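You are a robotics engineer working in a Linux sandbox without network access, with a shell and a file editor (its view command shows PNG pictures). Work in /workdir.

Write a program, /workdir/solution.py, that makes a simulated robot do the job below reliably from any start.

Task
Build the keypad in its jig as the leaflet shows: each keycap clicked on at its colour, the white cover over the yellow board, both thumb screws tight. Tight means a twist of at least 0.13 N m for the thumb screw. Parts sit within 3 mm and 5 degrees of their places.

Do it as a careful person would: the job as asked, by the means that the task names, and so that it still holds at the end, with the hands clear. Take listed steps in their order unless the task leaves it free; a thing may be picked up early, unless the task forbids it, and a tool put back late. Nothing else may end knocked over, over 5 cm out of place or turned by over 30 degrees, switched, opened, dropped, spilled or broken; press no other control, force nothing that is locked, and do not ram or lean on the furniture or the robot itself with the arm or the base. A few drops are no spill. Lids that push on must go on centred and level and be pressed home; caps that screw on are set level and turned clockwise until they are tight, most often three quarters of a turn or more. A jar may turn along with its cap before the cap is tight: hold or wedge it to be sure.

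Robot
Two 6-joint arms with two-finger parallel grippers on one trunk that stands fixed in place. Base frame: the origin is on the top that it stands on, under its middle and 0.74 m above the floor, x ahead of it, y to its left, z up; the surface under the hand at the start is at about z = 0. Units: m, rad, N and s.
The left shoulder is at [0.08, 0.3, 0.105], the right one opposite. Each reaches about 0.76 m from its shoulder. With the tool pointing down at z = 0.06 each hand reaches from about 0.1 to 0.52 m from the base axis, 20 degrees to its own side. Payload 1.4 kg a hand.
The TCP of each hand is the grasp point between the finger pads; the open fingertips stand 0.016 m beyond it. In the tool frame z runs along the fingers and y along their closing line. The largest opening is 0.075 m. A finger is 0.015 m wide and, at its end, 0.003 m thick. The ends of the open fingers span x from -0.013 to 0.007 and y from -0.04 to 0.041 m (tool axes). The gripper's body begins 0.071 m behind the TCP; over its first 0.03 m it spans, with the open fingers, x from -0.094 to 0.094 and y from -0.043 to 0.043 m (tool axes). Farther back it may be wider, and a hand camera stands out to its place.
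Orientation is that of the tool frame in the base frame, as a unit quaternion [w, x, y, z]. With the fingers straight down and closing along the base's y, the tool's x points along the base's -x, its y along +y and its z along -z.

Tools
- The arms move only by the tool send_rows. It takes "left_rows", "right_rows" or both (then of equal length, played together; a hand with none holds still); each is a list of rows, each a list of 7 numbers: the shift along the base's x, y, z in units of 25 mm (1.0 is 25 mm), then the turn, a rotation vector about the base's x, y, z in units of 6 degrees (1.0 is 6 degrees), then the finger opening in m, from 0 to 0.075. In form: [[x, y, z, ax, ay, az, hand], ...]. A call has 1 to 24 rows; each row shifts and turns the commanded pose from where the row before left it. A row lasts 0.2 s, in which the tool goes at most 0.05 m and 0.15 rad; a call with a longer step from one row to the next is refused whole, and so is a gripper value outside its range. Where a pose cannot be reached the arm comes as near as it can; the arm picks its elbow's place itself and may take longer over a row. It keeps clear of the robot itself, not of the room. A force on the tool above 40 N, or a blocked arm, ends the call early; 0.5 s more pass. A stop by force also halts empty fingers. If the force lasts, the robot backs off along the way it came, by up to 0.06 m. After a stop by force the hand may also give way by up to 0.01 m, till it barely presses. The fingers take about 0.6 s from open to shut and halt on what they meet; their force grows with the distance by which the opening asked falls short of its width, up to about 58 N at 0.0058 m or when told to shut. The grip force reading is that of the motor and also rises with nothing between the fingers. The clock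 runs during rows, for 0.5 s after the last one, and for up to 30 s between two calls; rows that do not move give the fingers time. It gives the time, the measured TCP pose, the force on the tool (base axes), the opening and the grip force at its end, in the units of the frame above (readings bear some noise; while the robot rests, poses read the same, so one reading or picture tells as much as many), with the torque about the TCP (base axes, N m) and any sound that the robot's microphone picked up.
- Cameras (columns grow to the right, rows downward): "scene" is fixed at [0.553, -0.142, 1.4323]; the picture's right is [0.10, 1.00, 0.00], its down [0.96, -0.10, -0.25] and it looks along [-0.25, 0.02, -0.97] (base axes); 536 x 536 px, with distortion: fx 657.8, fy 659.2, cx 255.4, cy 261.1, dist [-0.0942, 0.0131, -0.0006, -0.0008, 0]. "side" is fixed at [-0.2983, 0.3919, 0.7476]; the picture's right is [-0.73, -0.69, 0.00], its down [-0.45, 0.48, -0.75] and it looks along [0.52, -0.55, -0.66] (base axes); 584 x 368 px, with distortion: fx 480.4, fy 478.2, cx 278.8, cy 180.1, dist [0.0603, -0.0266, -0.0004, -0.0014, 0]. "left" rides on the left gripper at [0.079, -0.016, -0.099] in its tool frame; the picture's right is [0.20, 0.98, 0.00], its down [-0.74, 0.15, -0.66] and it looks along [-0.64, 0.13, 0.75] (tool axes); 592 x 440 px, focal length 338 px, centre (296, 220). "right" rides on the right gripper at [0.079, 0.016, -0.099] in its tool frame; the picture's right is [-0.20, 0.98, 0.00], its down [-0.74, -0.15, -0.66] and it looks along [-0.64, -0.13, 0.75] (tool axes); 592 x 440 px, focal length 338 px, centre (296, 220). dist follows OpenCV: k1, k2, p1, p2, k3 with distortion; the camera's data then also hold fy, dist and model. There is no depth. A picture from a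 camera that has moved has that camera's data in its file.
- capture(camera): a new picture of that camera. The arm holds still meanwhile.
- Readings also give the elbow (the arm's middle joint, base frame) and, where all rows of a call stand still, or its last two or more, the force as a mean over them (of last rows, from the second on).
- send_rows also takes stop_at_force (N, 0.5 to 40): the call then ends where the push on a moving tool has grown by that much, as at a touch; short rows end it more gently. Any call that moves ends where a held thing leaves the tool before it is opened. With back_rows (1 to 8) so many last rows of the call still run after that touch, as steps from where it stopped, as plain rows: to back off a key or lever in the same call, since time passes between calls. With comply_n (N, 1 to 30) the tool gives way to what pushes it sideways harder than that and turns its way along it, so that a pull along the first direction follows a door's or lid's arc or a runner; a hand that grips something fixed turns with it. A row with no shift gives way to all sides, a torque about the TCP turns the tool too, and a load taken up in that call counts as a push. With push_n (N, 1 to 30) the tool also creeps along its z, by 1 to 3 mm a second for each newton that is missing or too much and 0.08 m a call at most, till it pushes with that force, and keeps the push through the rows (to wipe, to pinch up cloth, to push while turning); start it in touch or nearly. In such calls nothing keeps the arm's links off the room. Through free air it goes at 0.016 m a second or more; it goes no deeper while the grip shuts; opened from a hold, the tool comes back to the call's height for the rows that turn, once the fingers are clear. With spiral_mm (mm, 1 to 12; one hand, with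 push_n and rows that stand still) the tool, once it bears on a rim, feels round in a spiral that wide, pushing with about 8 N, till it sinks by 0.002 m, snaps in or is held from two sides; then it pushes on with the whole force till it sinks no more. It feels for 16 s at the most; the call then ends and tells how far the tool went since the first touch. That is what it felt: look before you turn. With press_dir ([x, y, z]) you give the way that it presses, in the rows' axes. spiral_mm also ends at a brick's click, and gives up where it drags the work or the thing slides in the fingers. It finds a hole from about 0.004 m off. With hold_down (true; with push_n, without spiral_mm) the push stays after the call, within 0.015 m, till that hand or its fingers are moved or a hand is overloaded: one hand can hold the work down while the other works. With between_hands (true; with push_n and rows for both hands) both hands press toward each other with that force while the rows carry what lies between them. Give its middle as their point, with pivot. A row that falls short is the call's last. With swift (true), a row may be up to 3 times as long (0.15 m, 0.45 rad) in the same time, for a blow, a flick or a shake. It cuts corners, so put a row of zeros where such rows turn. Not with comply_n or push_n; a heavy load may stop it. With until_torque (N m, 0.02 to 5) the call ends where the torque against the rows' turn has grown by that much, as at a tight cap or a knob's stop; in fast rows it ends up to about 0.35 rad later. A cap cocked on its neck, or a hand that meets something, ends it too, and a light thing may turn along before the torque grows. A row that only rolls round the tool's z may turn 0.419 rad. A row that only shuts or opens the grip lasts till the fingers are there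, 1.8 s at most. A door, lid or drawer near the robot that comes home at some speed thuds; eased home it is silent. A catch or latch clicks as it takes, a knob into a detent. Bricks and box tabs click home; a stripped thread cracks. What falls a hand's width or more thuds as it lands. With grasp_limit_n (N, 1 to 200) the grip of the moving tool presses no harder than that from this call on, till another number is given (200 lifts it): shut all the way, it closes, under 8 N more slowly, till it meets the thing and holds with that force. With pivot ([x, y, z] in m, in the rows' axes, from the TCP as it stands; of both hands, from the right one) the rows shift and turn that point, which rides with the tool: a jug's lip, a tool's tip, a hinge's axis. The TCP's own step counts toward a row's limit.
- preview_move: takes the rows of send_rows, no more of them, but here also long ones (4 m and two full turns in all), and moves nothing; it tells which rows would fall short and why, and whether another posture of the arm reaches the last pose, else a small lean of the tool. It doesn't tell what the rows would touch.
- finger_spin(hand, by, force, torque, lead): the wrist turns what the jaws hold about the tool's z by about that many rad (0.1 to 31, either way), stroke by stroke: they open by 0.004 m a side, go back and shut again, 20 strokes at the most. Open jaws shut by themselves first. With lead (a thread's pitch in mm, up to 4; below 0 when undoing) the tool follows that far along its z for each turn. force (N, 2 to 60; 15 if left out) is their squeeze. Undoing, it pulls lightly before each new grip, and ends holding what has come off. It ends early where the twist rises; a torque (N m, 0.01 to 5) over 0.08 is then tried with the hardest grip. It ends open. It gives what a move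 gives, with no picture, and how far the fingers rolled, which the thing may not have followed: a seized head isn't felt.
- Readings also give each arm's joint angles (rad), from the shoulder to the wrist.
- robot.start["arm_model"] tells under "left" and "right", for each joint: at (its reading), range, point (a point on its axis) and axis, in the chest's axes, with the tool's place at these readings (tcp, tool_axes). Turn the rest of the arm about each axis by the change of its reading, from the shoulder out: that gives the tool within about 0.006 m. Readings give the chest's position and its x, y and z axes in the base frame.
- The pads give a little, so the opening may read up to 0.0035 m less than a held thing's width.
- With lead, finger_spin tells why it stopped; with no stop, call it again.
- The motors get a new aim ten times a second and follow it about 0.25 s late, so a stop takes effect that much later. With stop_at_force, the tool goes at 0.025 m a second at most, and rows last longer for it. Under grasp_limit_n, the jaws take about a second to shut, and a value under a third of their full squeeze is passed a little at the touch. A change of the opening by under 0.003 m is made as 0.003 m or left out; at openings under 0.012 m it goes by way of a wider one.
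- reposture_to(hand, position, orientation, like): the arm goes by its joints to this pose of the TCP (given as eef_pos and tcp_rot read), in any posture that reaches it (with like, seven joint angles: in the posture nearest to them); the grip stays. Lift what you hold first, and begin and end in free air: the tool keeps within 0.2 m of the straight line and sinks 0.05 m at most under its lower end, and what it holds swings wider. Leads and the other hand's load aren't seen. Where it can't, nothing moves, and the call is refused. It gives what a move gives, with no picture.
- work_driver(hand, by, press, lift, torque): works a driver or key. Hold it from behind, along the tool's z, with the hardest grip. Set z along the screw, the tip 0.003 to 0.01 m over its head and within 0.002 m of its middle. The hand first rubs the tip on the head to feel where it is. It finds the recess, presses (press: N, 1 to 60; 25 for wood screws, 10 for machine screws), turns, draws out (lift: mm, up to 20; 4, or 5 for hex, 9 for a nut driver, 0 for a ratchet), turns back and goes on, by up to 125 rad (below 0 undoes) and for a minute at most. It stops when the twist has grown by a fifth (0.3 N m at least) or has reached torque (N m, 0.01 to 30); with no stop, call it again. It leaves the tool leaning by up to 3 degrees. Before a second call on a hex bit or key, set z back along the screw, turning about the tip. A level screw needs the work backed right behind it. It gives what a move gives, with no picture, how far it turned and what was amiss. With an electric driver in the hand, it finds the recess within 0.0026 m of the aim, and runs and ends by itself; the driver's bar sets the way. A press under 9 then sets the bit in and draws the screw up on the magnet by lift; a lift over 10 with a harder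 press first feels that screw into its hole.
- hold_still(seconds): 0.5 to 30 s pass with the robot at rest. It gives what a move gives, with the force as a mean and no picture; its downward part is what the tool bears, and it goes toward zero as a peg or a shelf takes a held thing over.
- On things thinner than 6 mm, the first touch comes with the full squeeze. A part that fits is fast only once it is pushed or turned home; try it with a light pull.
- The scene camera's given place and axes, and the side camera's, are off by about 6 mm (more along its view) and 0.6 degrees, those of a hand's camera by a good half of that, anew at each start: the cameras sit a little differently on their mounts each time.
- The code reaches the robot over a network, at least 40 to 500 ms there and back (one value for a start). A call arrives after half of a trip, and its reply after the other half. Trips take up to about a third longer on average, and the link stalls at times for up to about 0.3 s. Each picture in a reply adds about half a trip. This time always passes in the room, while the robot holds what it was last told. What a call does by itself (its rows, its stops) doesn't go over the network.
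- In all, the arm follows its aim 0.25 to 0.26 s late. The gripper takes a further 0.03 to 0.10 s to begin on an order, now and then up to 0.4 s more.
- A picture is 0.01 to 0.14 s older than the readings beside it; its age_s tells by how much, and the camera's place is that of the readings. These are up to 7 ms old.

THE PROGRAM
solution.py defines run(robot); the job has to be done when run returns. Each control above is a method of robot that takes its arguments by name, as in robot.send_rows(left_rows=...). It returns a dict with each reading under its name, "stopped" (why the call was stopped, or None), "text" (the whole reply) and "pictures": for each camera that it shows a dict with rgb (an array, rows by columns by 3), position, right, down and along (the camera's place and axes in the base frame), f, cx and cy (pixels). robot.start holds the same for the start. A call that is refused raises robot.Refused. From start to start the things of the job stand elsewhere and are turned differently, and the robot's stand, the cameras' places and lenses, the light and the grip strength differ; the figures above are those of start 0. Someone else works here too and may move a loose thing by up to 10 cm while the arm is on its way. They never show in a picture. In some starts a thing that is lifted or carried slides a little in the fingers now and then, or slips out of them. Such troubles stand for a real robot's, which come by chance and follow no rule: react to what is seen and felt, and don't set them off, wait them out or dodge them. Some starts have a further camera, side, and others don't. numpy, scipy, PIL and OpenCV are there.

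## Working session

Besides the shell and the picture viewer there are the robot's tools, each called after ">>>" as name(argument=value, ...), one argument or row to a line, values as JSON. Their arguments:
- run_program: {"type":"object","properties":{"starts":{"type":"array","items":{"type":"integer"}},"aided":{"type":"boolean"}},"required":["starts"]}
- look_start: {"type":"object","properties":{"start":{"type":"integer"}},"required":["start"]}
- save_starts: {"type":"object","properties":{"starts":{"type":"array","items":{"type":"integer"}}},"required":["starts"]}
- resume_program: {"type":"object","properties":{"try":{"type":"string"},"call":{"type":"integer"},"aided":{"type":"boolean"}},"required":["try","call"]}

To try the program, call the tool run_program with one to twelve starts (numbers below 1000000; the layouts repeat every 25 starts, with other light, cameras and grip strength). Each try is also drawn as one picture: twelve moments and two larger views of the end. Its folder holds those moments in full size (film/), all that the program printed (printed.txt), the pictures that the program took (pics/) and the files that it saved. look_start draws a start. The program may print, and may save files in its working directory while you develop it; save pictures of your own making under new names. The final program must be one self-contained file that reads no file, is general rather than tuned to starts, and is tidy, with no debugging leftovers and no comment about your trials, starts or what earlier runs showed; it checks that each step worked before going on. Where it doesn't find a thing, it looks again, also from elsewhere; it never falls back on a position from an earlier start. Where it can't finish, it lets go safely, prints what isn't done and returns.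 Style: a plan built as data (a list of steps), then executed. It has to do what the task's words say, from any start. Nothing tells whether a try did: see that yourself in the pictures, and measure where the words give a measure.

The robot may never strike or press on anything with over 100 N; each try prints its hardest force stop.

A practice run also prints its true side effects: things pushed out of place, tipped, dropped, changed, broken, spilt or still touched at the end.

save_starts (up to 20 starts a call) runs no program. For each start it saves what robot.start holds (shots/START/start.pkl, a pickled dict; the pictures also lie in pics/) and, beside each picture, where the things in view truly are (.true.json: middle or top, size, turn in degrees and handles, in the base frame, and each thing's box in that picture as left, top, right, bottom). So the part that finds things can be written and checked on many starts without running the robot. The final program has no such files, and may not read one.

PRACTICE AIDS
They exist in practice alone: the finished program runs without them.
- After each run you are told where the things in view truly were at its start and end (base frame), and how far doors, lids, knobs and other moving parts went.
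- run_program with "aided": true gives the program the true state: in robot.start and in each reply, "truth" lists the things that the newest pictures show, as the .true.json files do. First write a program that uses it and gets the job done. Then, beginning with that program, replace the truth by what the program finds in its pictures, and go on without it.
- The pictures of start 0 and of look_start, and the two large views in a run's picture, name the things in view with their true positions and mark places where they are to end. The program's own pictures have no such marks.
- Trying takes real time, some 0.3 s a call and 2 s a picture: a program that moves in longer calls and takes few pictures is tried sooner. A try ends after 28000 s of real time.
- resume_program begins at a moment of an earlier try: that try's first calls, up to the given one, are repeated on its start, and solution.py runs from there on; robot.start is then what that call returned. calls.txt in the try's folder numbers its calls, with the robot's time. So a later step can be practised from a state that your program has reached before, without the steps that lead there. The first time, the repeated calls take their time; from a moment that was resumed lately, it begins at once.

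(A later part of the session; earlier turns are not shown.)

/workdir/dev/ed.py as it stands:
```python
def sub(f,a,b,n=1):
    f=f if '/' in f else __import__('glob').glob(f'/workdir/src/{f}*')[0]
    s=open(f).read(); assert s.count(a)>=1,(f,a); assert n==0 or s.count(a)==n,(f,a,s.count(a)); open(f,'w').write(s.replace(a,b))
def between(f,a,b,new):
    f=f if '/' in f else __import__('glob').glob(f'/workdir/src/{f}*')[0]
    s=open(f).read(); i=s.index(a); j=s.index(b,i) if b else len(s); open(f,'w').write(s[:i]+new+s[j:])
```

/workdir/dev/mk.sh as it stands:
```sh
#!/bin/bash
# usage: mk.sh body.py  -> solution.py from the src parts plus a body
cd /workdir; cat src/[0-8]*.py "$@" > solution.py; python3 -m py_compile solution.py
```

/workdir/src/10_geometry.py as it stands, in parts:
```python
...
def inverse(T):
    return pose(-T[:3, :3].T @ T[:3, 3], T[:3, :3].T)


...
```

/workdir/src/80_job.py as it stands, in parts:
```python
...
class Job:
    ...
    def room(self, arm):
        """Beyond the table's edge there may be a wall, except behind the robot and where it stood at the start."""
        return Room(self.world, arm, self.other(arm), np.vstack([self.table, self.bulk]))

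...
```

```bash
cd /workdir; cat src/80_job.py src/90_run.py
```

```text
# ---------------------------------------------------------------- the job

SLIP = np.r_[0.001, 0.0003, 0.0003, np.radians([0.3, 1.0, 0.3])]
NARROW, LOOSE, TOUCH = 0.004, 0.034, 8
BESIDE = (0, 0.008)
PARTS = [CASE, BOARD, COVER, SCREW, SCREW] + [CAPS[colour] for colour, _, _ in KEYS]
RINGS = [(0.2, 0.15, 0.0), (0.22, 0.1, 0.25), (0.14, 0.15, -0.6), (0.3, 0.15, 0.0)]
SWINGS = (-115, -82, -56, -28, 0, 25, 50, 85)
PECKS = np.array([(0, 0), (0, 0), (1, 0), (-1, 0), (0, 1), (0, -1), (0, 0), (2, 0), (-2, 0), (1, 1.5), (-1, -1.5),
                  (1, -1.5), (-1, 1.5)]) * MM


@dataclass
class Site:
    """Where a part goes on its base, how far above that it sticks if it misses the way in, and the push that seats it."""
    base: Kind
    at: np.ndarray
    ledge: float = 0.0
    force: float = TOUCH
    clicks: bool = False


def lookout(arm, swing, radius=0.19, height=0.15, pitch=0.0):
    """Joint readings for looking at the table; the swing, in degrees, counts outward."""
    return joints_for(arm.side, pose_of(arm.side, (np.radians(swing) * SIDES[arm.side], radius, height, np.pi + pitch, 0, 0)))


def misfit(thing, T):
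    """How far the thing's ends are from where pose T puts them: across, and up."""
    ends = [(0.0 if thing.kind.round else 0.09 * end, 0, 0) for end in ENDS]
    offsets = apply(thing.place, ends) - apply(T, ends)
    return norm(offsets[:, :2], axis=1).max(), offsets[:, 2].max()


class Job:
    def __init__(self, robot):
        self.robot = robot
        self.arms = [Arm(robot, side) for side in SIDES]
        self.overview = FixedCamera(robot, "scene", self.arms)
        self.world = World([*self.arms, self.overview])
        self.views, self.table, self.bare, self.unsure, self.misses = [], None, None, False, []
        self.bulk = np.vstack([apply(T, BULK[n].corners)[:, :2] for arm in self.arms
                               for n, T in enumerate(arm.frames(arm.joints)) if n in BULK] + [(-0.25, -0.3), (-0.25, 0.3)])

    def place(self, site):
        return self.world.of(site.base)[0].T @ site.at

    # ------------------------------------------------ getting about

    def room(self, arm):
        """Beyond the table's edge there may be a wall, except behind the robot and where it stood at the start."""
        return Room(self.world, arm, self.other(arm), np.vstack([self.table, self.bulk]))

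    def other(self, arm):
        return self.arms[arm is self.arms[0]]

    def travel(self, arm, joints, then=()):
        """Go to these joint readings by a clear way, if the robot can also go on to the readings in then."""
        self.park(self.other(arm))
        load = [load_points(arm.held.kind, arm.held.grip), arm.held] if arm.held else []
        stops = self.room(arm).route(arm.joints, joints, max(arm.opening, arm.width), *load)
        if not stops or not arm.accepts([*stops, *then]):
            arm.refused += then
            raise Refusal(f"the {arm.side} arm has no clear way")
        arm.away = True
        for stop in stops:
            arm.go(stop)

    def park(self, arm):
        if arm.away:
            self.travel(arm, arm.parked)
            arm.away = False

    def approach(self, arm, kind, T):
        """Go to above tool pose T."""
        self.travel(arm, arm.joints_at(above(kind, T)), [arm.joints_at(T)])

    # ------------------------------------------------ looking

    def calibrate(self):
        """Find where the hands' cameras truly sit."""
        pictures = self.robot.start["pictures"]
        self.views = [self.overview.view_of(pictures["scene"])]
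        for arm in self.arms:
            arm.calibrate(pictures[arm.side])
            self.views.append(arm.view_of(pictures[arm.side]))
        return True

    def survey(self):
        """Look over the table with both hands, choose where they park, and find the jig and the leaflet."""
        world, views = self.world, self.views
        for arm in self.arms:
            arm.opening = NARROW
            arm.go(lookout(arm, np.degrees(arm.joints[0]) * SIDES[arm.side]))
        for arm in self.arms:
            for swing, radius in ((-82, 0.21), (-58, 0.19), (-30, 0.19), (0, 0.19)):
                arm.go(lookout(arm, swing, radius))
                views.append(arm.capture())
            arm.parked = arm.joints
        for eye in (*self.arms, self.overview):
            eye.hue = table_hue(world, [view for view in views if view.eye is eye])
        self.table = Overhead(world, views, 0).table()
        for arm in self.arms:
            for swing in range(10, 60, 10):
                if self.room(arm).gaps(lookout(arm, swing), 0.03).min() < 0.012:
                    break
                arm.parked = lookout(arm, swing)
            arm.go(arm.parked)
            views.append(arm.capture())
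        views.append(self.overview.capture())
        self.table = Overhead(world, views, 0).table()
        if search(world, views, [JIG], within(self.table, CELLS) > 0.02):
            raise Trouble("the jig is not to be seen")
        overhead = Overhead(world, views, 0)
        self.table = overhead.table()
        world.add(LEAFLET, overhead.leaflet(world.of(JIG)[0])[1], doubt(5, 0.2, 0.05, 1))
        return True

    def find_parts(self):
        if not self.take_stock(self.views):
            self.seek(RINGS[1:], self.views, fallen=False)
        self.views = []
        return True

    def missing(self):
        return list((Counter(PARTS) - Counter(thing.kind for thing in self.world.things)).elements())

    def take_stock(self, views, fallen=False):
        """Find the missing parts in these views, and the free table; tells whether all parts are accounted for."""
        world, known = self.world, list(self.world.things)
        misses = sum(norm(CELLS - place, axis=-1) < 0.015 for place in self.misses)
        allowed = (within(self.table, CELLS) > 0.012) & (misses < 2)
        for askew, small in product((False, True)[:1 + fallen], (False, True)):
            wanted = [kind for kind in self.missing() if kind.round == small]
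            wanted += [BLOCK] * (SCREW in self.missing() and not (world.of(BLOCK) or small or askew))
            search(world, views, wanted, allowed, askew)
        for thing in (thing for thing in world.things[:] if thing not in known):
            thing.vague = fallen and thing.kind.round
            under = [rest for rest in world.of(REST) if norm(rest.T[:2, 3] - thing.T[:2, 3]) < 0.04]
            if thing.kind is BOARD and abs(thing.T[2, 3] - RAISED) < 0.002 and not under:
                for rest in world.of(REST):
                    world.forget(rest)
                world.add(REST, flat(*thing.T[:2, 3], heading(thing.T)), doubt(1, 0.2, 0.05, 1))
        self.bare = (Overhead(world, views, 0).bare > 0.6) | footprints(world.things, 0.02)
        return not self.missing()

    def glance(self, arm, joints):
        """A list with the view from these joint readings, or an empty one if the arm can't get there."""
        if arm.slack(joints) > 0.04 and self.room(arm).gaps(joints, max(arm.opening, 0.03)).min() > 0.008:
            with suppress(Refusal):
                self.travel(arm, joints)
                return [arm.capture()]
        return []

    def seek(self, rings=RINGS, views=(), fallen=True):
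        """Look over the table again, from more and more places, until all loose things are accounted for."""
        world, views = self.world, list(views)
        for n, ring in enumerate(rings):
            for arm in self.arms:
                arm.opening = 0.0 if arm.held else NARROW
                for swing in SWINGS if n else SWINGS[1:-1]:
                    views += self.glance(arm, lookout(arm, swing, *ring))
                self.park(arm)
            views.append(self.overview.capture())
            for thing in [thing for thing in world.things if thing.kind in (*PARTS, BLOCK) and not (thing.fitted or thing.holder)]:
                if evidence(world, views, thing) < 0.5:
                    world.forget(thing)
            if self.take_stock(views, fallen):
                break
        self.unsure = False

    def inspect(self, thing):
        """Look at a round thing from three sides, to tell how it stands or lies."""
        kind, views, spot = thing.kind, [], flat(*thing.middle[:2])
        ways = [(cost, self.room(arm), hold) for cost, hold in holds(kind) for arm in self.arms]
        for grasp in grasps(ways, thing, spot)[:1]:
            arm = grasp.room.arm
            arm.opening = LOOSE
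            for yaw in np.radians([0, 120, -120, 75, -75, 180, 40, -40]):
                if len(views) < 3:
                    views += self.glance(arm, arm.joints_at(above(kind, spot @ flat(0, 0, yaw) @ inverse(spot) @ grasp.T)))
        if not views:
            raise Trouble(f"the {kind.name} is out of reach")
        thing.vague = False
        if identify(self.world, views, thing) < 0.6:
            self.miss(thing)

    def look(self, arm):
        """Correct the beliefs about the held thing and those near the hand by a new picture; tells which were seen."""
        world, view, seen = self.world, arm.capture(), []
        if arm.held and any(world.observe_held(view, arm.held, SLIP * more, least).score >= least
                            for more, least in ((1, 0.5), (4, 0.75), (10, 0.75))[:3 - arm.held.kind.round]):
            seen.append(arm.held)
        for thing in sorted(world.things, key=lambda thing: -thing.kind.shape.radius):
            near = norm(thing.T[:3, 3] - arm.T[:3, 3]) < 0.12 + thing.kind.shape.radius
            plain = thing.kind not in (LEAFLET, REST) and not (thing.fitted and thing.kind in CAPS.values())
            if near and plain and not thing.holder and world.observe(view, thing).score > 0.5:
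                seen.append(thing)
        return seen

    def lose(self, thing):
        self.world.forget(thing)
        self.unsure = True

    def miss(self, thing):
        self.misses.append(thing.middle[:2])
        self.lose(thing)
        raise Trouble(f"the {thing.kind.name} is not where it was")

    # ------------------------------------------------ handling

    def pick(self, thing, grasp):
        arm, kind, hold = grasp.room.arm, thing.kind, inverse(thing.T) @ grasp.T
        roomy = grasp.room.gaps(arm.joints_at(grasp.T), kind.width + WIDE, without=thing).min() > 0.005
        arm.opening = kind.width + (WIDE if roomy else SPARE)
        self.approach(arm, kind, grasp.T)
        arm.refused.append(arm.joints_at(grasp.T))  # Unless this hold works, the next try takes another.
        for _ in range(2):
            self.world.loosen(thing, doubt(1.5, 0, 0, 0.7 if not kind.round else 3 * (abs(thing.T[2, 2]) < 0.9)))
            if thing not in self.look(arm):
                self.miss(thing)
            if norm(difference(above(kind, thing.T @ hold), arm.T)[:2]) < 0.004:
                break
            arm.move(above(kind, thing.T @ hold))
        T = thing.T @ hold
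        if arm.lower(above(kind, T), T, TOUCH, 0.12) and arm.T[2, 3] > T[2, 3] + 0.003:
            self.unsure = True
            raise Trouble(f"the fingers met something on the way to the {kind.name}")
        if norm(difference(T, arm.T)[:3]) > 0.002:
            arm.move(T)
        if norm(difference(T, arm.T)[:3]) > 0.0045:
            raise Refusal(f"the {arm.side} arm does not get down to the {kind.name}")
        if apply(T, UP * TIP)[2] < 0.002:  # Only tips that slide on the table catch the edge of a thin thing.
            arm.lower(T, shifted(T, -0.003 * UP), 20, 0.1)
        arm.grip(0.0)
        if not arm.grips(kind):
            arm.grip(kind.width + SPARE)
            thing.vague = kind.round
            raise Trouble(f"the fingers missed the {kind.name}")
        arm.refused.pop()
        thing.holder, arm.held, thing.grip = arm, thing, inverse(arm.T) @ thing.T
        thing.grip[1, 3] = 0
        arm.move(above(kind, arm.T), 0.2)
        if thing not in self.look(arm) and not kind.round:
            arm.lower(arm.T, shifted(T, -0.005 * UP), TOUCH, 0.08)
            self.let_go(arm)
            raise Trouble(f"the {kind.name} is not seen in the fingers")

    def put(self, thing, site, grasp):
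        """Bring the held thing down on the site, feeling for the way in until it is seated, and let go."""
        arm, kind = thing.holder, thing.kind
        spin = inverse(self.place(site)) @ grasp.T @ thing.grip
        lead_in = site.ledge + 0.003

        def over(height, aside=(0, 0)):
            T = self.place(site) @ spin @ inverse(thing.grip)
            return shifted(T, UP * height + aside[0] * np.cross(T[:3, 1], UP) + aside[1] * T[:3, 1])

        def press(aside, force):
            if not arm.lower(over(lead_in, aside), over(-0.004 - force / 1500, aside), force, 0.03):
                arm.relax()

        self.approach(arm, kind, grasp.T)
        self.look(arm)
        arm.heard = ""
        if kind is SCREW and site.ledge:  # Its depth is all that tells that it is in, so first touch down beside the hole.
            arm.move(over(lead_in, BESIDE), 0.2)
            press(BESIDE, TOUCH)
            self.feel(thing, site, site.ledge)
        for n, aside in enumerate(PECKS):
            for _ in range(3 * bool(site.ledge)):
                arm.move(over(lead_in), 0.2)
                self.world.loosen(self.world.of(site.base)[0], doubt(0.1, 0, 0, 0.03) * (site.base is not JIG))
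                self.look(arm)
                if misfit(thing, self.place(site))[0] < 0.002:
                    break
            if not site.ledge:
                arm.move(over(0.008), 0.2)
            press(aside, site.force + 8 * (site.clicks and n > 0))
            if self.seated(thing, site):
                return self.let_go(arm)
            if kind.round:
                self.feel(thing, site, 0.0015)
        arm.refused.append(arm.joints_at(grasp.T))
        raise Trouble(f"the {kind.name} does not go home")

    def seated(self, thing, site):
        """Whether the held thing has gone home."""
        if not thing.kind.round:
            self.look(thing.holder)
        height = misfit(thing, self.place(site))[1]
        if not site.ledge and height > 0.01:
            self.unsure = True
            raise Trouble(f"something lies where the {thing.kind.name} was to be set down")
        return "snap" in thing.holder.heard if site.clicks else not site.ledge or height < site.ledge / 2.5

    def feel(self, thing, site, lowest):
        """The held thing bears on the site, between that height and the ledge: correct its grip, most along the line of sight."""
        arm, height = thing.holder, misfit(thing, self.place(site))[1]
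        up, sight = arm.T[2, :3], unit(apply(thing.grip, UP * thing.kind.level) - arm.mount[:3, 3])
        way = 0.05 * up + sight * (sight @ up)
        thing.grip = shifted(thing.grip, way / (way @ up) * np.clip(np.clip(height, lowest, site.ledge) - height, -0.005, 0.005))

    def let_go(self, arm):
        thing, place = arm.held, arm.held.place
        thing.holder = arm.held = None
        arm.grip(thing.kind.width + SPARE)
        thing.vague = not upright(place)
        self.world.relocate(thing, place if thing.vague else flat(*place[:2, 3], heading(place), place[2, 3]),
                            doubt(1, 1, 0.3, 0.01 if thing.kind.round else 0.5))
        arm.move(above(thing.kind, arm.T), 0.2)

    def rest(self, thing, T):
        """Take it that the thing lies at the height of pose T."""
        self.world.relocate(thing, flat(*thing.T[:2, 3], heading(thing.T), T[2, 3]),
                            doubt(0.7, 0.2, 0.05, 0.01 if thing.kind.round else 0.3))

    def set_down(self, thing, place, grasp):
        self.put(thing, Site(JIG, inverse(self.world.of(JIG)[0].T) @ place), grasp)
        if not thing.vague:
            self.rest(thing, place)
        thing.vague |= thing.kind is SCREW

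    def fit(self, kind, site):
        """Do the next leg in bringing a loose part of this kind to its site; tells whether it is seated there."""
        world = self.world
        if self.unsure or all(thing.fitted for thing in world.of(kind)):
            self.seek()
        goal, loose = self.place(site), [thing for thing in world.of(kind) if not thing.fitted]
        if not loose:
            raise Trouble(f"no {kind.name} is to be seen")
        thing = min(loose, key=lambda thing: (not thing.holder, norm(thing.T[:3, 3] - goal[:3, 3])))
        if thing.vague:
            self.inspect(thing)
        leg = plan_move([self.room(arm) for arm in self.arms], thing, goal, lambda: free_spots(world, thing, self.table, self.bare))
        if not leg:
            for arm in self.arms:
                arm.refused.clear()
            self.unsure = not thing.holder
            raise Trouble(f"there is no way to bring the {kind.name} to its place")
        take, place, put = leg
        arm = take.room.arm
        if not thing.holder:
            self.pick(thing, take)
        elif place is not goal:
            self.set_down(thing, place, put)
        elif kind.round:
            self.put(thing, site, put)
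            world.relocate(thing, self.place(site), doubt(1, 0.5, 0.05, 0.01))
            thing.fitted = True
        else:
            self.put(thing, site, put)
            self.look(arm)
            if max(misfit(thing, self.place(site))) < 0.0025:
                self.rest(thing, self.place(site))
                thing.fitted = True
        return thing.fitted

    def stroke_range(self, screw, T):
        """The arm, and the poses of its tool, for the longest clear clockwise stroke on the screw at T."""
        strokes = []
        for room in map(self.room, self.arms):
            poses = T @ SPINS @ next(holds(SCREW))[1]
            rolls = joints_for(room.arm.side, poses)[:, 5]
            run = []
            for n in np.argsort(rolls):
                cost = room.cost(screw, poses[n], LOOSE) if -1.3 < rolls[n] < 1.45 else np.inf
                run = (run + [(cost, poses[n])])[-11:] if cost < 6 else []
                if len(run) > 2:
                    strokes.append((np.mean([cost for cost, _ in run]) + 30 / len(run), room.arm, [T for _, T in run]))
        if not strokes:
            raise Trouble("there is no room to turn the thumb screw")
        return min(strokes, key=lambda stroke: stroke[0])[1:]

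    def tighten(self, kind, site):
        """Turn the screw at this site, stroke by stroke, until two strokes running end at the full twist."""
        goal = self.place(site)
        screw = next((thing for thing in self.world.of(kind) if thing.fitted and misfit(thing, goal)[0] < 0.01), None)
        if not screw:
            self.fit(kind, site)
            return False
        arm, poses = self.stroke_range(screw, shifted(goal, -0.0015 * UP))
        angle = min((len(poses) - 1) * 2 * np.pi / len(SPINS), 2.55)
        arm.opening = LOOSE
        self.approach(arm, kind, poses[0])
        self.look(arm)
        T = arm.centred(shifted(poses[0], (screw.T - goal)[:3, 3] * (1, 1, 0) + (self.place(site) - goal)[2, 3] * UP), angle)
        if arm.lower(above(kind, T), T, TOUCH, 0.12) and arm.T[2, 3] > T[2, 3] + 0.003:
            raise Trouble("the fingers met something on the way to the thumb screw")
        ends = ["", ""]
        while not all("twist" in end for end in ends[-2:]):
            if len(ends) * angle > 70:
                raise Trouble("the thumb screw does not get tight")
            arm.move(T, 1.0)
            if norm(difference(T, arm.T)[:3]) > 0.002:
                arm.move(T)
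            ends.append(arm.spin(angle))
            screw.turned += angle * (not ends[-1])
            if all("hold nothing" in end for end in ends[-2:]):
                self.lose(screw)
                raise Trouble("the thumb screw is not in its hole")
        arm.grip(LOOSE)
        arm.move(above(kind, arm.T))
        if screw.turned < 12:
            raise Trouble("the thumb screw binds before it is down")
        return True

    def clear(self):
        for arm in self.arms:
            self.park(arm)
        return True

    # ------------------------------------------------ when things go wrong

    def recover(self):
        """Note what has been dropped, and lift the hands out of the work."""
        for arm in self.arms:
            if arm.held and not arm.grips(arm.held.kind):
                self.lose(arm.held)
                arm.held = None
            height = arm.T[2, 3]
            if arm.away and height < 0.08:
                with suppress(Trouble, self.robot.Refused):
                    arm.go(self.room(arm).raised(arm.joints, min(height + 0.035, 0.085)), 0.2, True)

    def give_up(self):
        """Set down what is held on the nearest free spot, and take the hands away."""
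        for arm in self.arms:
            with suppress(Trouble, self.robot.Refused):
                thing = arm.held
                spots = free_spots(self.world, thing, self.table, self.bare)[0] if thing else []
                for spot in sorted(spots, key=lambda spot: norm(spot[:2, 3] - arm.T[:2, 3]))[:300]:
                    found = grasps([(0.0, self.room(arm), inverse(thing.grip))], thing, spot)
                    if found:
                        self.set_down(thing, spot, found[0])
                        break
            with suppress(Trouble, self.robot.Refused):
                self.park(arm)

    def carry_out(self, skill, arguments):
        """Work at one step until its skill finds it done; tells whether it came to that."""
        patience = 120
        while patience > 0:
            try:
                if skill(self, *arguments):
                    return True
                patience -= 3
            except (Trouble, self.robot.Refused) as trouble:
                print("Trouble:", trouble)
                self.recover()
                patience -= 2 if isinstance(trouble, Refusal) else 14
        return False


# Each step: what it is, the skill that does it, and the skill's arguments.
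HOLES = {name: Site(COVER, flat(x, 0, 0, 0.0165), 0.0065) for name, x in (("first", -0.106), ("second", 0.106))}
PLAN = [
    ("check the cameras", Job.calibrate, ()),
    ("find the jig", Job.survey, ()),
    ("find the parts", Job.find_parts, ()),
    ("set the case into the jig", Job.fit, (CASE, Site(JIG, flat(0, 0, 0, 0.008), 0.008, 14))),
    ("set the board onto its pins", Job.fit, (BOARD, Site(CASE, flat(0, 0, 0, 0.018), 0.0055, 9))),
    *((f"click on a {colour} keycap", Job.fit, (CAPS[colour], Site(BOARD, flat(x * MM, y * MM, 0, 0.0056), 0.0048, 18, True)))
      for colour, x, y in KEYS),
    ("put on the cover", Job.fit, (COVER, Site(CASE, flat(0, 0, 0, 0.012), 0.0066, 10))),
    *((f"put in the {name} thumb screw", Job.fit, (SCREW, site)) for name, site in HOLES.items()),
    *((f"tighten the {name} thumb screw", Job.tighten, (SCREW, site)) for name, site in HOLES.items()),
    ("take the hands away", Job.clear, ()),
]


def run(robot):
    job = Job(robot)
    for n, (name, skill, arguments) in enumerate(PLAN):
        if not job.carry_out(skill, arguments):
            job.give_up()
            print("Not done:", "; ".join(step[0] for step in PLAN[n:]))
            return
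    print("The keypad is built.")
```

>>> run_program(
  starts=[3,8],
  aided=true,
)

```text
start 3: the program ran to its end; ended at 243 s after 128 calls; force stops 0; side effects: none; picture: runs/030_start3/film.png
truly, at the start (base frame, m): grey keypad case middle [0.234, 0.172, 0.016], turned -92.0 degrees; yellow keypad board middle [0.237, 0.449, 0.019], turned -119.0 degrees; white keypad cover middle [0.461, 0.549, 0.011], turned 32.0 degrees; red keycap middle [0.28, -0.227, 0.008], turned -9.0 degrees; red keycap middle [0.356, -0.015, 0.008], turned 10.0 degrees; green keycap middle [0.169, 0.076, 0.008], turned -54.0 degrees; green keycap middle [0.284, -0.117, 0.008], turned 125.0 degrees; blue keycap middle [0.378, -0.183, 0.008], turned 89.0 degrees; blue keycap middle [0.176, -0.071, 0.008], turned -88.0 degrees; orange keycap middle [0.392, 0.024, 0.008], turned -122.0 degrees; orange keycap middle [0.208, -0.193, 0.008], turned 24.0 degrees; black keycap middle [0.231, -0.112, 0.008], turned -87.0 degrees; black keycap middle [0.337, -0.261, 0.008], turned 104.0 degrees; thumb screw middle [0.509, -0.124, 0.013], turned -97.0 degrees; thumb screw middle [0.458, -0.076, 0.013], turned -175.0 degrees; leaflet middle [0.586, 0.165, 0.133], turned -89.0 degrees
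truly, at the end (base frame, m): grey keypad case middle [0.234, 0.172, 0.016], turned -92.0 degrees; yellow keypad board middle [0.237, 0.449, 0.019], turned -119.0 degrees; white keypad cover middle [0.461, 0.549, 0.011], turned 32.0 degrees; red keycap middle [0.28, -0.227, 0.008], turned -9.0 degrees; red keycap middle [0.36, -0.032, 0.008], turned -5.0 degrees; green keycap middle [0.169, 0.076, 0.008], turned -54.0 degrees; green keycap middle [0.284, -0.117, 0.008], turned 125.0 degrees; blue keycap middle [0.378, -0.183, 0.008], turned 89.0 degrees; blue keycap middle [0.176, -0.071, 0.008], turned -88.0 degrees; orange keycap middle [0.392, 0.024, 0.008], turned -122.0 degrees; orange keycap middle [0.208, -0.193, 0.008], turned 24.0 degrees; black keycap middle [0.243, -0.096, 0.008], turned -88.0 degrees; black keycap middle [0.326, -0.239, 0.008], turned -77.0 degrees; thumb screw middle [0.479, -0.119, 0.013], turned -83.0 degrees; thumb screw middle [0.451, -0.062, 0.013], turned -176.0 degrees; board rest middle [0.237, 0.449, 0.007], turned -119.0 degrees

start 8: the program ran to its end; ended at 247 s after 148 calls; force stops 0; side effects: none; picture: runs/030_start8/film.png
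truly, at the start (base frame, m): grey keypad case middle [0.206, 0.216, 0.016], turned 100.0 degrees; yellow keypad board middle [0.219, 0.473, 0.019], turned -125.0 degrees; white keypad cover middle [0.406, 0.473, 0.011], turned -67.0 degrees; red keycap middle [0.153, -0.095, 0.008], turned -95.0 degrees; red keycap middle [0.27, 0.042, 0.008], turned 46.0 degrees; green keycap middle [0.173, -0.012, 0.008], turned -97.0 degrees; green keycap middle [0.195, -0.142, 0.008], turned -62.0 degrees; blue keycap middle [0.289, -0.157, 0.008], turned 15.0 degrees; orange keycap middle [0.333, -0.098, 0.008], turned -74.0 degrees; orange keycap middle [0.261, -0.211, 0.008], turned 106.0 degrees; black keycap middle [0.311, 0.001, 0.008], turned -82.0 degrees; black keycap middle [0.271, -0.097, 0.008], turned 51.0 degrees; thumb screw middle [0.45, 0.08, 0.013], turned -55.0 degrees; thumb screw middle [0.452, 0.001, 0.013], turned 107.0 degrees; leaflet middle [0.595, 0.172, 0.133], turned -91.0 degrees; screw block middle [0.385, -0.1, 0.007], turned -90.0 degrees
truly, at the end (base frame, m): grey keypad case middle [0.206, 0.216, 0.016], turned 100.0 degrees; yellow keypad board middle [0.219, 0.473, 0.019], turned -125.0 degrees; white keypad cover middle [0.406, 0.473, 0.011], turned -67.0 degrees; red keycap middle [0.164, -0.086, 0.008], turned -149.0 degrees; red keycap middle [0.27, 0.042, 0.008], turned 46.0 degrees; green keycap middle [0.173, -0.012, 0.008], turned -97.0 degrees; green keycap middle [0.207, -0.123, 0.008], turned -63.0 degrees; blue keycap middle [0.272, -0.286, 0.008], turned 58.0 degrees; blue keycap middle [0.289, -0.157, 0.008], turned 15.0 degrees; orange keycap middle [0.333, -0.098, 0.008], turned -74.0 degrees; orange keycap middle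 [0.261, -0.211, 0.008], turned 106.0 degrees; black keycap middle [0.322, 0.003, 0.008], turned -82.0 degrees; black keycap middle [0.262, -0.086, 0.008], turned 65.0 degrees; thumb screw middle [0.445, 0.091, 0.013], turned -55.0 degrees; thumb screw middle [0.443, 0.004, 0.013], turned 107.0 degrees; board rest middle [0.219, 0.473, 0.007], turned -125.0 degrees
```

```bash
cd /workdir; cut -c1-220 runs/030_start3/log.txt | sed -n 1,200p | grep -v "^      " | head -90; ls runs/030_start3
```

```text
  23    gland 0.012
  23    gland 0.153
  23 STOCK missing [] 
  23  pick black keycap [240.7 -109.3 0.0 yaw 0.0 tilt 0.0] left cost 4.4 lean -36
  26    look black 1.00 orang 1.00 green 1.00 [240.3 -109.1 -0.0 yaw -0.0 tilt 0.0] TRUE [231.0 -112.0 0.0 yaw -87.0 tilt 0.0] 0
  27    lowered [-1.1 -0.1  0.8][-0.1  0.4  0. ] [ 0.4 -0.9  1.3]
  30    look black* 0.98 orang 1.00 green 1.00 [239.0 -110.0 40.5 yaw -0.1 tilt 0.2] TRUE [230.0 -114.0 40.0 yaw -88.0 tilt 0.0] 1
  30    grip [-0.2  0.4  0.8][-0.3 -0.1  0.3] 0.0134
  30 Traceback (most recent call last):
  File "solution.py", line 2092, in run
    try: topple(job,w.of(kind)[n],tips)
  File "solution.py", line 2078, in topple
    job.pick(thing,t); job.set_down(thing,P,grasps([(0,job.room(thing.holder),inverse(thing.grip))],thing,P)[0])
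IndexError: list index out of range

  31  put black keycap [250.0 -90.0 -0.0 yaw -0.0 tilt 0.0] 0.0 cost 0.0 tool x [-0.41, 0.7, -0.59]
  34    look black* 1.00 screw 0.93 orang 1.00 green 1.00 off [ 1.4  1.4 40.6][ 0.2  0.3 -0. ]
  36    call send_rows {'stopped': "stopped in row 9 (left hand): the force on the tool changed by as much as was asked; the commanded pose now lies on the row's line, as far along as the tool got"}
  37    contact [ 2.2 -3.9  0. ][-0.9 -0.6 -0. ] [0.4 0.4 1.3]
  37    SEATED black keycap 0.0
  41  pick red keycap [366.5 -12.0 0.0 yaw 0.0 tilt 0.0] right cost 4.4 lean -36
  44    look jig 0.83 screw 0.90 thumb 0.98 red k 1.00 orang 0.99 [366.4 -12.2 0.0 yaw 0.0 tilt 0.0] TRUE [356.0 -15.0 0.0 yaw 10.0 tilt 0.0] 0
  45    lowered [-2.2 -2.4 -0.7][-0.1  0.3 -0.3] [-0.8  0.1  0.5]
  49    look red k* 1.00 jig 0.82 screw 0.90 thumb 0.98 orang 0.98 [366.8 -11.8 41.1 yaw -0.0 tilt 0.4] TRUE [356.0 -16.0 41.0 yaw 10.0 tilt 0.0] 0
  49    grip [-3.7 -0.1  1.7][-0.1 -0.5 -0.2] 0.0134
  49 Traceback (most recent call last):
  File "solution.py", line 2092, in run
    try: topple(job,w.of(kind)[n],tips)
  File "solution.py", line 2078, in topple
    job.pick(thing,t); job.set_down(thing,P,grasps([(0,job.room(thing.holder),inverse(thing.grip))],thing,P)[0])
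IndexError: list index out of range

  50  put red keycap [370.0 -30.0 -0.0 yaw -0.0 tilt 0.0] 0.0 cost 0.1 tool x [-0.71, -0.4, -0.58]
  53    look red k* 1.00 jig 0.83 screw 0.90 thumb 0.98 orang 1.00 off [ 0.3  0.1 41.9][-0.2  0.2  0. ]
  55    call send_rows {'stopped': "stopped in row 9 (right hand): the force on the tool changed by as much as was asked; the commanded pose now lies on the row's line, as far along as the tool got"}
  56    contact [2.2 2.3 0.1][ 0.8 -0.7  0. ] [ 0.  -0.1 -0.5]
  56    SEATED red keycap 0.0
  60  pick thumb screw [520.6 -122.4 -0.0 yaw 0.0 tilt 0.0] right cost 4.5 lean 36
  63    look screw 0.99 thumb 0.99 thumb 0.96 [519.8 -121.7 -0.0 yaw 0.0 tilt 0.0] TRUE [509.0 -124.0 0.0 yaw -97.0 tilt 0.0] 0
  65    look screw 0.94 thumb 0.97 thumb 0.95 [519.9 -121.6 -0.0 yaw 0.0 tilt 0.0] TRUE [509.0 -124.0 0.0 yaw -97.0 tilt 0.0] 0
  66    lowered [-0.9  1.2  0.3][ 0.2 -0.2  0.1] [0.2 0.  2. ]
  69    look thumb* 0.95 screw 0.97 thumb 0.96 [518.1 -121.5 31.1 yaw -0.1 tilt 0.3] TRUE [507.0 -124.0 30.0 yaw -97.0 tilt 0.0] 0
  69    grip [-1.6  0.7 -0.9][ 0.1 -0.3  0.2] 0.0162
  69 Traceback (most recent call last):
  File "solution.py", line 2092, in run
    try: topple(job,w.of(kind)[n],tips)
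  File "solution.py", line 2078, in topple
    job.pick(thing,t); job.set_down(thing,P,grasps([(0,job.room(thing.holder),inverse(thing.grip))],thing,P)[0])
IndexError: list index out of range

  70  put thumb screw [490.0 -120.0 -0.0 yaw -0.0 tilt 0.0] 0.0 cost 0.1 tool x [-0.21, 0.78, 0.59]
  73    look thumb* 0.84 screw 0.97 thumb 0.96 blue  1.00 off [ 1.9  0.8 32.9][ 0.2 -0.2  0. ]
  75    call send_rows {'stopped': "stopped in row 12 (right hand): the force on the tool changed by as much as was asked; the commanded pose now lies on the row's line, as far along as the tool got"}
  76    contact [-0.2  3.   0.8][2.  0.3 0. ] [ 0.  -0.2  0.2]
  76    SEATED thumb screw 0.0
  80  pick black keycap [347.6 -259.7 0.0 yaw -0.0 tilt 0.0] right cost 4.5 lean 36
  83    look black 1.00 [346.7 -259.3 0.0 yaw -0.0 tilt 0.0] TRUE [337.0 -261.0 0.0 yaw 104.0 tilt 0.0] 0
  84    lowered [-0.1  0.1  0.7][ 0.1 -0.3  0.1] [-0.5 -0.1  0.8]
  87    look black* 1.00 red k 0.96 blue  1.00 [347.4 -259.8 42.3 yaw 0.1 tilt 0.3] TRUE [337.0 -261.0 42.0 yaw 104.0 tilt 0.0] 0
  87    grip [1.  0.1 0.6][ 0.  -0.2 -0. ] 0.0134
  87 Traceback (most recent call last):
  File "solution.py", line 2092, in run
    try: topple(job,w.of(kind)[n],tips)
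  File "solution.py", line 2078, in topple
    job.pick(thing,t); job.set_down(thing,P,grasps([(0,job.room(thing.holder),inverse(thing.grip))],thing,P)[0])
IndexError: list index out of range

  88  put black keycap [340.0 -240.0 -0.0 yaw -0.0 tilt 0.0] 0.0 cost 0.3 tool x [-0.4, 0.7, 0.59]
  94    look black* 1.00 red k 0.90 blue  0.92 off [-0.9 -0.3 40.6][-0.2  0.   0. ]
  96    lowered [-2.8  3.2  7.7][ 1.6  1.4 -0.9] [-0.4 -2.5  6.9]
  97    contact [-3.1  4.3 -0.1][ 1.8  1.4 -0. ] [ 0.2 -0.6  3.1]
  97    SEATED black keycap 0.0
 101  pick green keycap [179.1 80.4 -0.0 yaw -0.0 tilt 0.0] left cost 4.4 lean -36
 102    preview left hand would fall short: row 23 (row 23: the arm would meet the robot's body; short by 0.009 m and 0.0 rad; no clear posture reaches the last pose from here; it does with the tool turned by [0.07, 0.22
 102 Traceback (most recent call last):
  File "solution.py", line 2092, in run
    try: topple(job,w.of(kind)[n],tips)
  File "solution.py", line 2078, in topple
    job.pick(thing,t); job.set_down(thing,P,grasps([(0,job.room(thing.holder),inverse(thing.grip))],thing,P)[0])
    ~~~~~~~~^^^^^^^^^
  File "solution.py", line 2000, in g
    r=f(self,*a,**k)
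  File "solution.py", line 1656, in pick
    self.approach(arm, kind, grasp.T)
    ~~~~~~~~~~~~~^^^^^^^^^^^^^^^^^^^^
  File "solution.py", line 1516, in approach
    self.travel(arm, arm.joints_at(above(kind, T)), [arm.joints_at(T)])
    ~~~~~~~~~~~^^^^^^^^^^^^^^^^^^^^^^^^^^^^^^^^^^^^^^^^^^^^^^^^^^^^^^^^
  File "solution.py", line 1504, in travel
    raise Refusal(f"the {arm.side} arm has no clear way")
calls.txt
ck0128.pkl
dbg
film
film.png
log.txt
pics
printed.txt
rec.pkl
solution.py
```

```bash
cd /workdir; grep -E "TOPPLED|IDENT|TROUBLE|Error|Trouble" runs/030_start8/log.txt | cut -c1-220
```

```text
IndexError: list index out of range
  58 TOPPLED red keycap 65 [157.  -89.4   7.5] [-0.5, 0.87, 0.0]
  70    IDENTIFY red keycap 1.00 mid [152.3 -88.8   7.5] axis [-0.52, 0.85, 0.0] TRUE [164.0 -86.0 0.0 yaw -149.0 tilt 0.0] 90
IndexError: list index out of range
IndexError: list index out of range
IndexError: list index out of range
IndexError: list index out of range
```

```bash
cd /workdir/dev; cat > /tmp/e.py <<'E'
from ed import *
sub('80','''        arm, kind, hold = grasp.room.arm, thing.kind, inverse(thing.T) @ grasp.T
''','''        arm, kind, hold = grasp.room.arm, thing.kind, grasp.hold
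        thing.T = grasp.T @ inverse(hold)  # A round thing's frame is spun to suit the hold.
''')
E
PYTHONPATH=. python3 /tmp/e.py; cat dm.py; ls ../runs/030_start8/dbg | tr '\n' ' '; sed -n '/ 5[0-9] /,/ 71 /p' ../runs/030_start8/log.txt | cut -c1-200 | head -20
```

```text
# dm.py RUN cols scale [crop x0,y0,x1,y1] nums -> /tmp/v.png from dbg/
import sys,glob,cv2; from mont import mont
d=sorted(glob.glob(f'/workdir/runs/{sys.argv[1]}*'))[0]; a=sys.argv[4:]; c=None
if ',' in a[0]: c=[2*int(x) for x in a.pop(0).split(',')]
ims=[]
for n in a:
    i=cv2.imread(f'{d}/dbg/{int(n):03d}.jpg')
    if i is None: i=cv2.resize(cv2.imread(glob.glob(f'{d}/pics/{int(n):03d}_*.png')[0]),None,fx=2,fy=2,interpolation=cv2.INTER_CUBIC)
    if c: i=i[c[1]:c[3],c[0]:c[2]].copy()
    cv2.putText(i,n,(5,i.shape[0]-8),0,0.9,(0,255,255),2); ims.append(i)
mont(ims,'/tmp/v.png',int(sys.argv[2]),float(sys.argv[3])/2)
026.jpg 030.jpg 034.jpg 044.jpg 046.jpg 050.jpg 053.jpg 063.jpg 066.jpg 070.jpg 073.jpg 077.jpg 081.jpg 091.jpg 096.jpg 100.jpg 111.jpg 116.jpg 120.jpg 131.jpg 136.jpg 140.jpg   50    look red k* 1.00 green 0.92 [142.8 -94.3 40.2 yaw -0.3 tilt 0.4] TRUE [153.0 -95.0 39.0 yaw -95.0 tilt 0.0] 1
  50    grip [ 0.2 -0.4 -0.8][ 0.3 -0.1 -0.2] 0.0135
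  50  put red keycap [163.6 -96.3 6.8 yaw 120.0 tilt 65.0] 0.0 cost 0.8 tool x [-0.76, 0.52, -0.39]
  53    look red k* 1.00 green 0.98 black 1.00 green 1.00 off [ 0.1  2.6 39.2][0.1 0.9 0.4]
  55    call send_rows {'stopped': "stopped in row 7 (left hand): the force on the tool changed by as much as was asked; the commanded pose now lies on the row's line, as far along as the tool got"}
  56    contact [-2.   0.4 -0.3][ 0.2 -0.  -0.2] [-0.3  1.  -0.9]
  56    SEATED red keycap 0.0
  58 TOPPLED red keycap 65 [157.  -89.4   7.5] [-0.5, 0.87, 0.0]
  70    IDENTIFY red keycap 1.00 mid [152.3 -88.8   7.5] axis [-0.52, 0.85, 0.0] TRUE [164.0 -86.0 0.0 yaw -149.0 tilt 0.0] 90
  70  pick thumb screw [442.5 -0.1 -0.0 yaw 0.0 tilt 0.0] right cost 4.4 lean -36
  73    look jig 0.99 thumb 0.99 thumb 0.98 [441.4 -0.5 0.0 yaw 0.0 tilt 0.0] TRUE [452.0 1.0 0.0 yaw 107.0 tilt 0.0] 0
  74    lowered [-0.1 -1.1 -1.4][-0.1  0.2  0.1] [ 0.4 -0.4  0.6]
  77    look thumb* 0.69 jig 0.98 thumb 0.98 [443.0 -1.7 31.9 yaw -0.0 tilt 0.1] TRUE [453.0 0.0 31.0 yaw 107.0 tilt 0.0] 0
  77    grip [-3.1 -0.6 -0.3][ 0.1 -0.1  0. ] 0.0165
  77 Traceback (most recent call last):
  File "solution.py", line 2092, in run
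    try: topple(job,w.of(kind)[n],tips)
         ~~~~~~^^^^^^^^^^^^^^^^^^^^^^^^
  File "solution.py", line 2078, in topple
    job.pick(thing,t); job.set_down(thing,P,grasps([(0,job.room(thing.holder),inverse(thing.grip))],thing,P)[0])
```

```bash
cd /workdir/dev; python3 dm.py 030_start8 3 2.2 196,180,396,340 63 66 70; cp /tmp/v.png /tmp/v1.png; cd ..; dev/mk.sh dev/debug.py dev/trace.py dev/topple.py
```

```text
(no output)
```

View /tmp/v1.png

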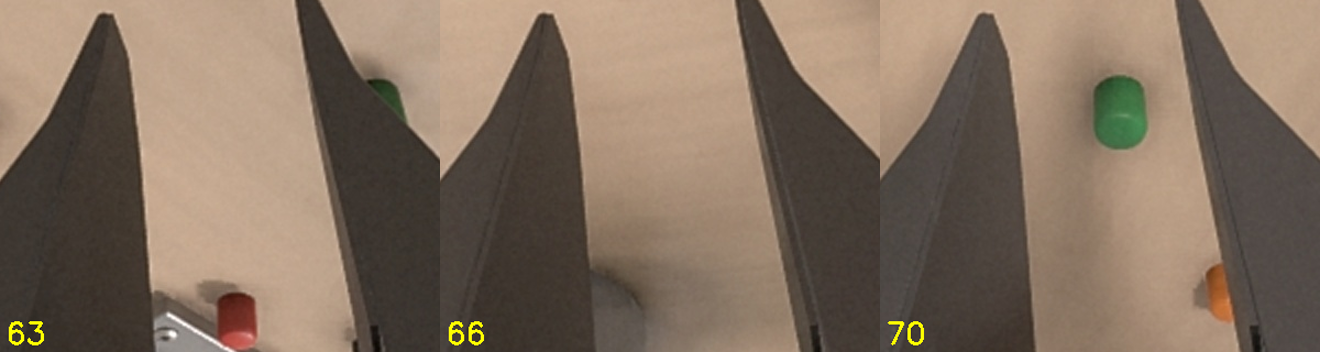

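```bash
cd /workdir/dev; python3 dm.py 030_start8 3 0.9 63 66 70
```

```text
(no output)
```

View /tmp/v.png

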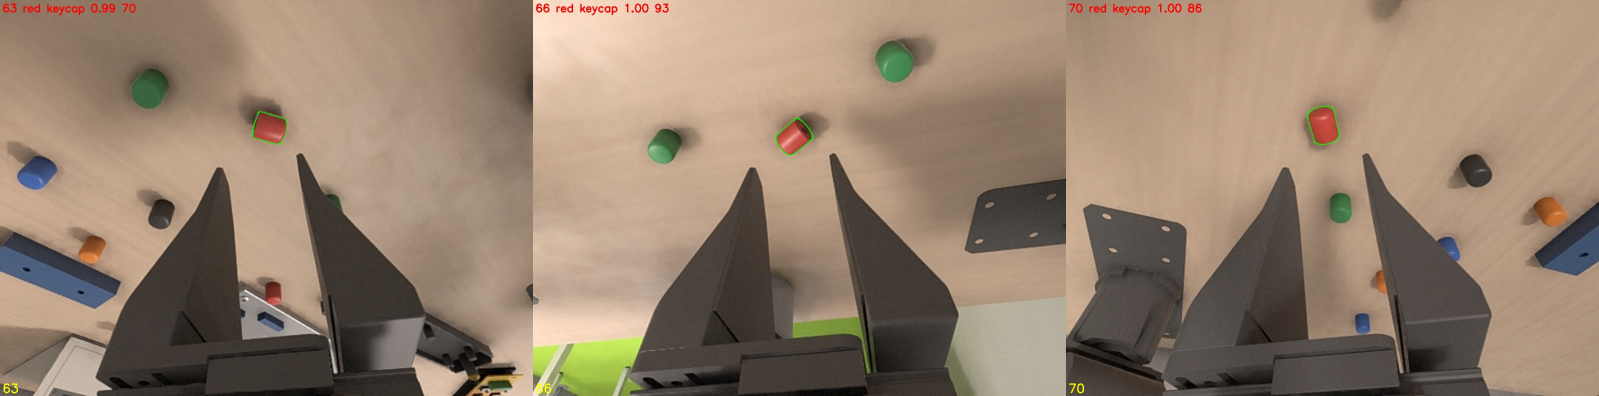

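>>> run_program(
  starts=[3,8,9],
  aided=true,
)

```text
start 3: the program ran to its end; ended at 254 s after 128 calls; force stops 0; side effects: none; picture: runs/031_start3/film.png
truly, at the start (base frame, m): grey keypad case middle [0.234, 0.172, 0.016], turned -92.0 degrees; yellow keypad board middle [0.237, 0.449, 0.019], turned -119.0 degrees; white keypad cover middle [0.461, 0.549, 0.011], turned 32.0 degrees; red keycap middle [0.28, -0.227, 0.008], turned -9.0 degrees; red keycap middle [0.356, -0.015, 0.008], turned 10.0 degrees; green keycap middle [0.169, 0.076, 0.008], turned -54.0 degrees; green keycap middle [0.284, -0.117, 0.008], turned 125.0 degrees; blue keycap middle [0.378, -0.183, 0.008], turned 89.0 degrees; blue keycap middle [0.176, -0.071, 0.008], turned -88.0 degrees; orange keycap middle [0.392, 0.024, 0.008], turned -122.0 degrees; orange keycap middle [0.208, -0.193, 0.008], turned 24.0 degrees; black keycap middle [0.231, -0.112, 0.008], turned -87.0 degrees; black keycap middle [0.337, -0.261, 0.008], turned 104.0 degrees; thumb screw middle [0.509, -0.124, 0.013], turned -97.0 degrees; thumb screw middle [0.458, -0.076, 0.013], turned -175.0 degrees; leaflet middle [0.586, 0.165, 0.133], turned -89.0 degrees
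truly, at the end (base frame, m): grey keypad case middle [0.234, 0.172, 0.016], turned -92.0 degrees; yellow keypad board middle [0.237, 0.449, 0.019], turned -119.0 degrees; white keypad cover middle [0.461, 0.549, 0.011], turned 32.0 degrees; red keycap middle [0.264, -0.242, 0.008], turned 44.0 degrees; red keycap middle [0.356, -0.015, 0.008], turned 10.0 degrees; green keycap middle [0.169, 0.076, 0.008], turned -54.0 degrees; green keycap middle [0.284, -0.117, 0.008], turned 125.0 degrees; blue keycap middle [0.378, -0.183, 0.008], turned 89.0 degrees; blue keycap middle [0.176, -0.071, 0.008], turned -88.0 degrees; orange keycap middle [0.392, 0.024, 0.008], turned -122.0 degrees; orange keycap middle [0.208, -0.193, 0.008], turned 24.0 degrees; black keycap middle [0.215, -0.123, 0.008], turned -57.0 degrees; black keycap middle [0.328, -0.271, 0.008], turned -134.0 degrees; thumb screw middle [0.484, -0.155, 0.009], turned -38.0 degrees; thumb screw middle [0.458, -0.076, 0.013], turned -175.0 degrees; board rest middle [0.237, 0.449, 0.007], turned -119.0 degrees

start 8: the program ran to its end; ended at 341 s after 192 calls; force stops 0; side effects: none; picture: runs/031_start8/film.png
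truly, at the start (base frame, m): grey keypad case middle [0.206, 0.216, 0.016], turned 100.0 degrees; yellow keypad board middle [0.219, 0.473, 0.019], turned -125.0 degrees; white keypad cover middle [0.406, 0.473, 0.011], turned -67.0 degrees; red keycap middle [0.153, -0.095, 0.008], turned -95.0 degrees; red keycap middle [0.27, 0.042, 0.008], turned 46.0 degrees; green keycap middle [0.173, -0.012, 0.008], turned -97.0 degrees; green keycap middle [0.195, -0.142, 0.008], turned -62.0 degrees; blue keycap middle [0.289, -0.157, 0.008], turned 15.0 degrees; orange keycap middle [0.333, -0.098, 0.008], turned -74.0 degrees; orange keycap middle [0.261, -0.211, 0.008], turned 106.0 degrees; black keycap middle [0.311, 0.001, 0.008], turned -82.0 degrees; black keycap middle [0.271, -0.097, 0.008], turned 51.0 degrees; thumb screw middle [0.45, 0.08, 0.013], turned -55.0 degrees; thumb screw middle [0.452, 0.001, 0.013], turned 107.0 degrees; leaflet middle [0.595, 0.172, 0.133], turned -91.0 degrees; screw block middle [0.385, -0.1, 0.007], turned -90.0 degrees
truly, at the end (base frame, m): grey keypad case middle [0.206, 0.216, 0.016], turned 100.0 degrees; yellow keypad board middle [0.219, 0.473, 0.019], turned -125.0 degrees; white keypad cover middle [0.406, 0.473, 0.011], turned -67.0 degrees; red keycap middle [0.171, -0.088, 0.008], turned 104.0 degrees; red keycap middle [0.27, 0.042, 0.008], turned 46.0 degrees; green keycap middle [0.173, -0.012, 0.008], turned -97.0 degrees; green keycap middle [0.197, -0.146, 0.008], turned 1.0 degrees; blue keycap middle [0.272, -0.286, 0.008], turned 58.0 degrees; blue keycap middle [0.289, -0.157, 0.008], turned 15.0 degrees; orange keycap middle [0.333, -0.098, 0.008], turned -74.0 degrees; orange keycap middle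 [0.261, -0.211, 0.008], turned 106.0 degrees; black keycap middle [0.316, -0.026, 0.008], turned 46.0 degrees; black keycap middle [0.257, -0.088, 0.008], turned -167.0 degrees; thumb screw middle [0.438, 0.093, 0.009], turned 135.0 degrees; thumb screw middle [0.439, 0.001, 0.009], turned -47.0 degrees; board rest middle [0.219, 0.473, 0.007], turned -125.0 degrees

start 9: the program ran to its end; ended at 286 s after 163 calls; force stops 0; side effects: none; picture: runs/031_start9/film.png
truly, at the start (base frame, m): grey keypad case middle [0.194, 0.182, 0.016], turned 107.0 degrees; yellow keypad board middle [0.207, 0.515, 0.019], turned -59.0 degrees; white keypad cover middle [0.526, 0.533, 0.011], turned -149.0 degrees; red keycap middle [0.156, -0.128, 0.008], turned -21.0 degrees; red keycap middle [0.251, 0.007, 0.008], turned -132.0 degrees; green keycap middle [0.164, -0.019, 0.008], turned 58.0 degrees; green keycap middle [0.192, -0.083, 0.008], turned -130.0 degrees; blue keycap middle [0.195, -0.219, 0.008], turned -109.0 degrees; blue keycap middle [0.287, -0.19, 0.008], turned 13.0 degrees; orange keycap middle [0.445, -0.076, 0.008], turned 43.0 degrees; orange keycap middle [0.224, -0.181, 0.008], turned -6.0 degrees; black keycap middle [0.34, -0.089, 0.008], turned 124.0 degrees; black keycap middle [0.407, -0.23, 0.008], turned 10.0 degrees; thumb screw middle [0.336, -0.031, 0.013], turned 175.0 degrees; thumb screw middle [0.542, -0.09, 0.013], turned -131.0 degrees; leaflet middle [0.509, 0.188, 0.133], turned -87.0 degrees
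truly, at the end (base frame, m): grey keypad case middle [0.194, 0.182, 0.016], turned 107.0 degrees; yellow keypad board middle [0.207, 0.515, 0.019], turned -59.0 degrees; white keypad cover middle [0.526, 0.533, 0.011], turned -149.0 degrees; red keycap middle [0.163, -0.122, 0.008], turned -119.0 degrees; red keycap middle [0.251, 0.007, 0.008], turned -132.0 degrees; green keycap middle [0.164, -0.019, 0.008], turned 58.0 degrees; green keycap middle [0.187, -0.063, 0.008], turned -136.0 degrees; blue keycap middle [0.195, -0.219, 0.008], turned -109.0 degrees; blue keycap middle [0.287, -0.19, 0.008], turned 13.0 degrees; orange keycap middle [0.445, -0.076, 0.008], turned 43.0 degrees; orange keycap middle [0.224, -0.181, 0.008], turned -6.0 degrees; black keycap middle [0.311, -0.097, 0.007], turned -76.0 degrees; black keycap middle [0.393, -0.244, 0.008], turned 106.0 degrees; thumb screw middle [0.336, -0.031, 0.013], turned 175.0 degrees; thumb screw middle [0.488, -0.119, 0.009], turned -3.0 degrees; board rest middle [0.207, 0.515, 0.007], turned -59.0 degrees
```

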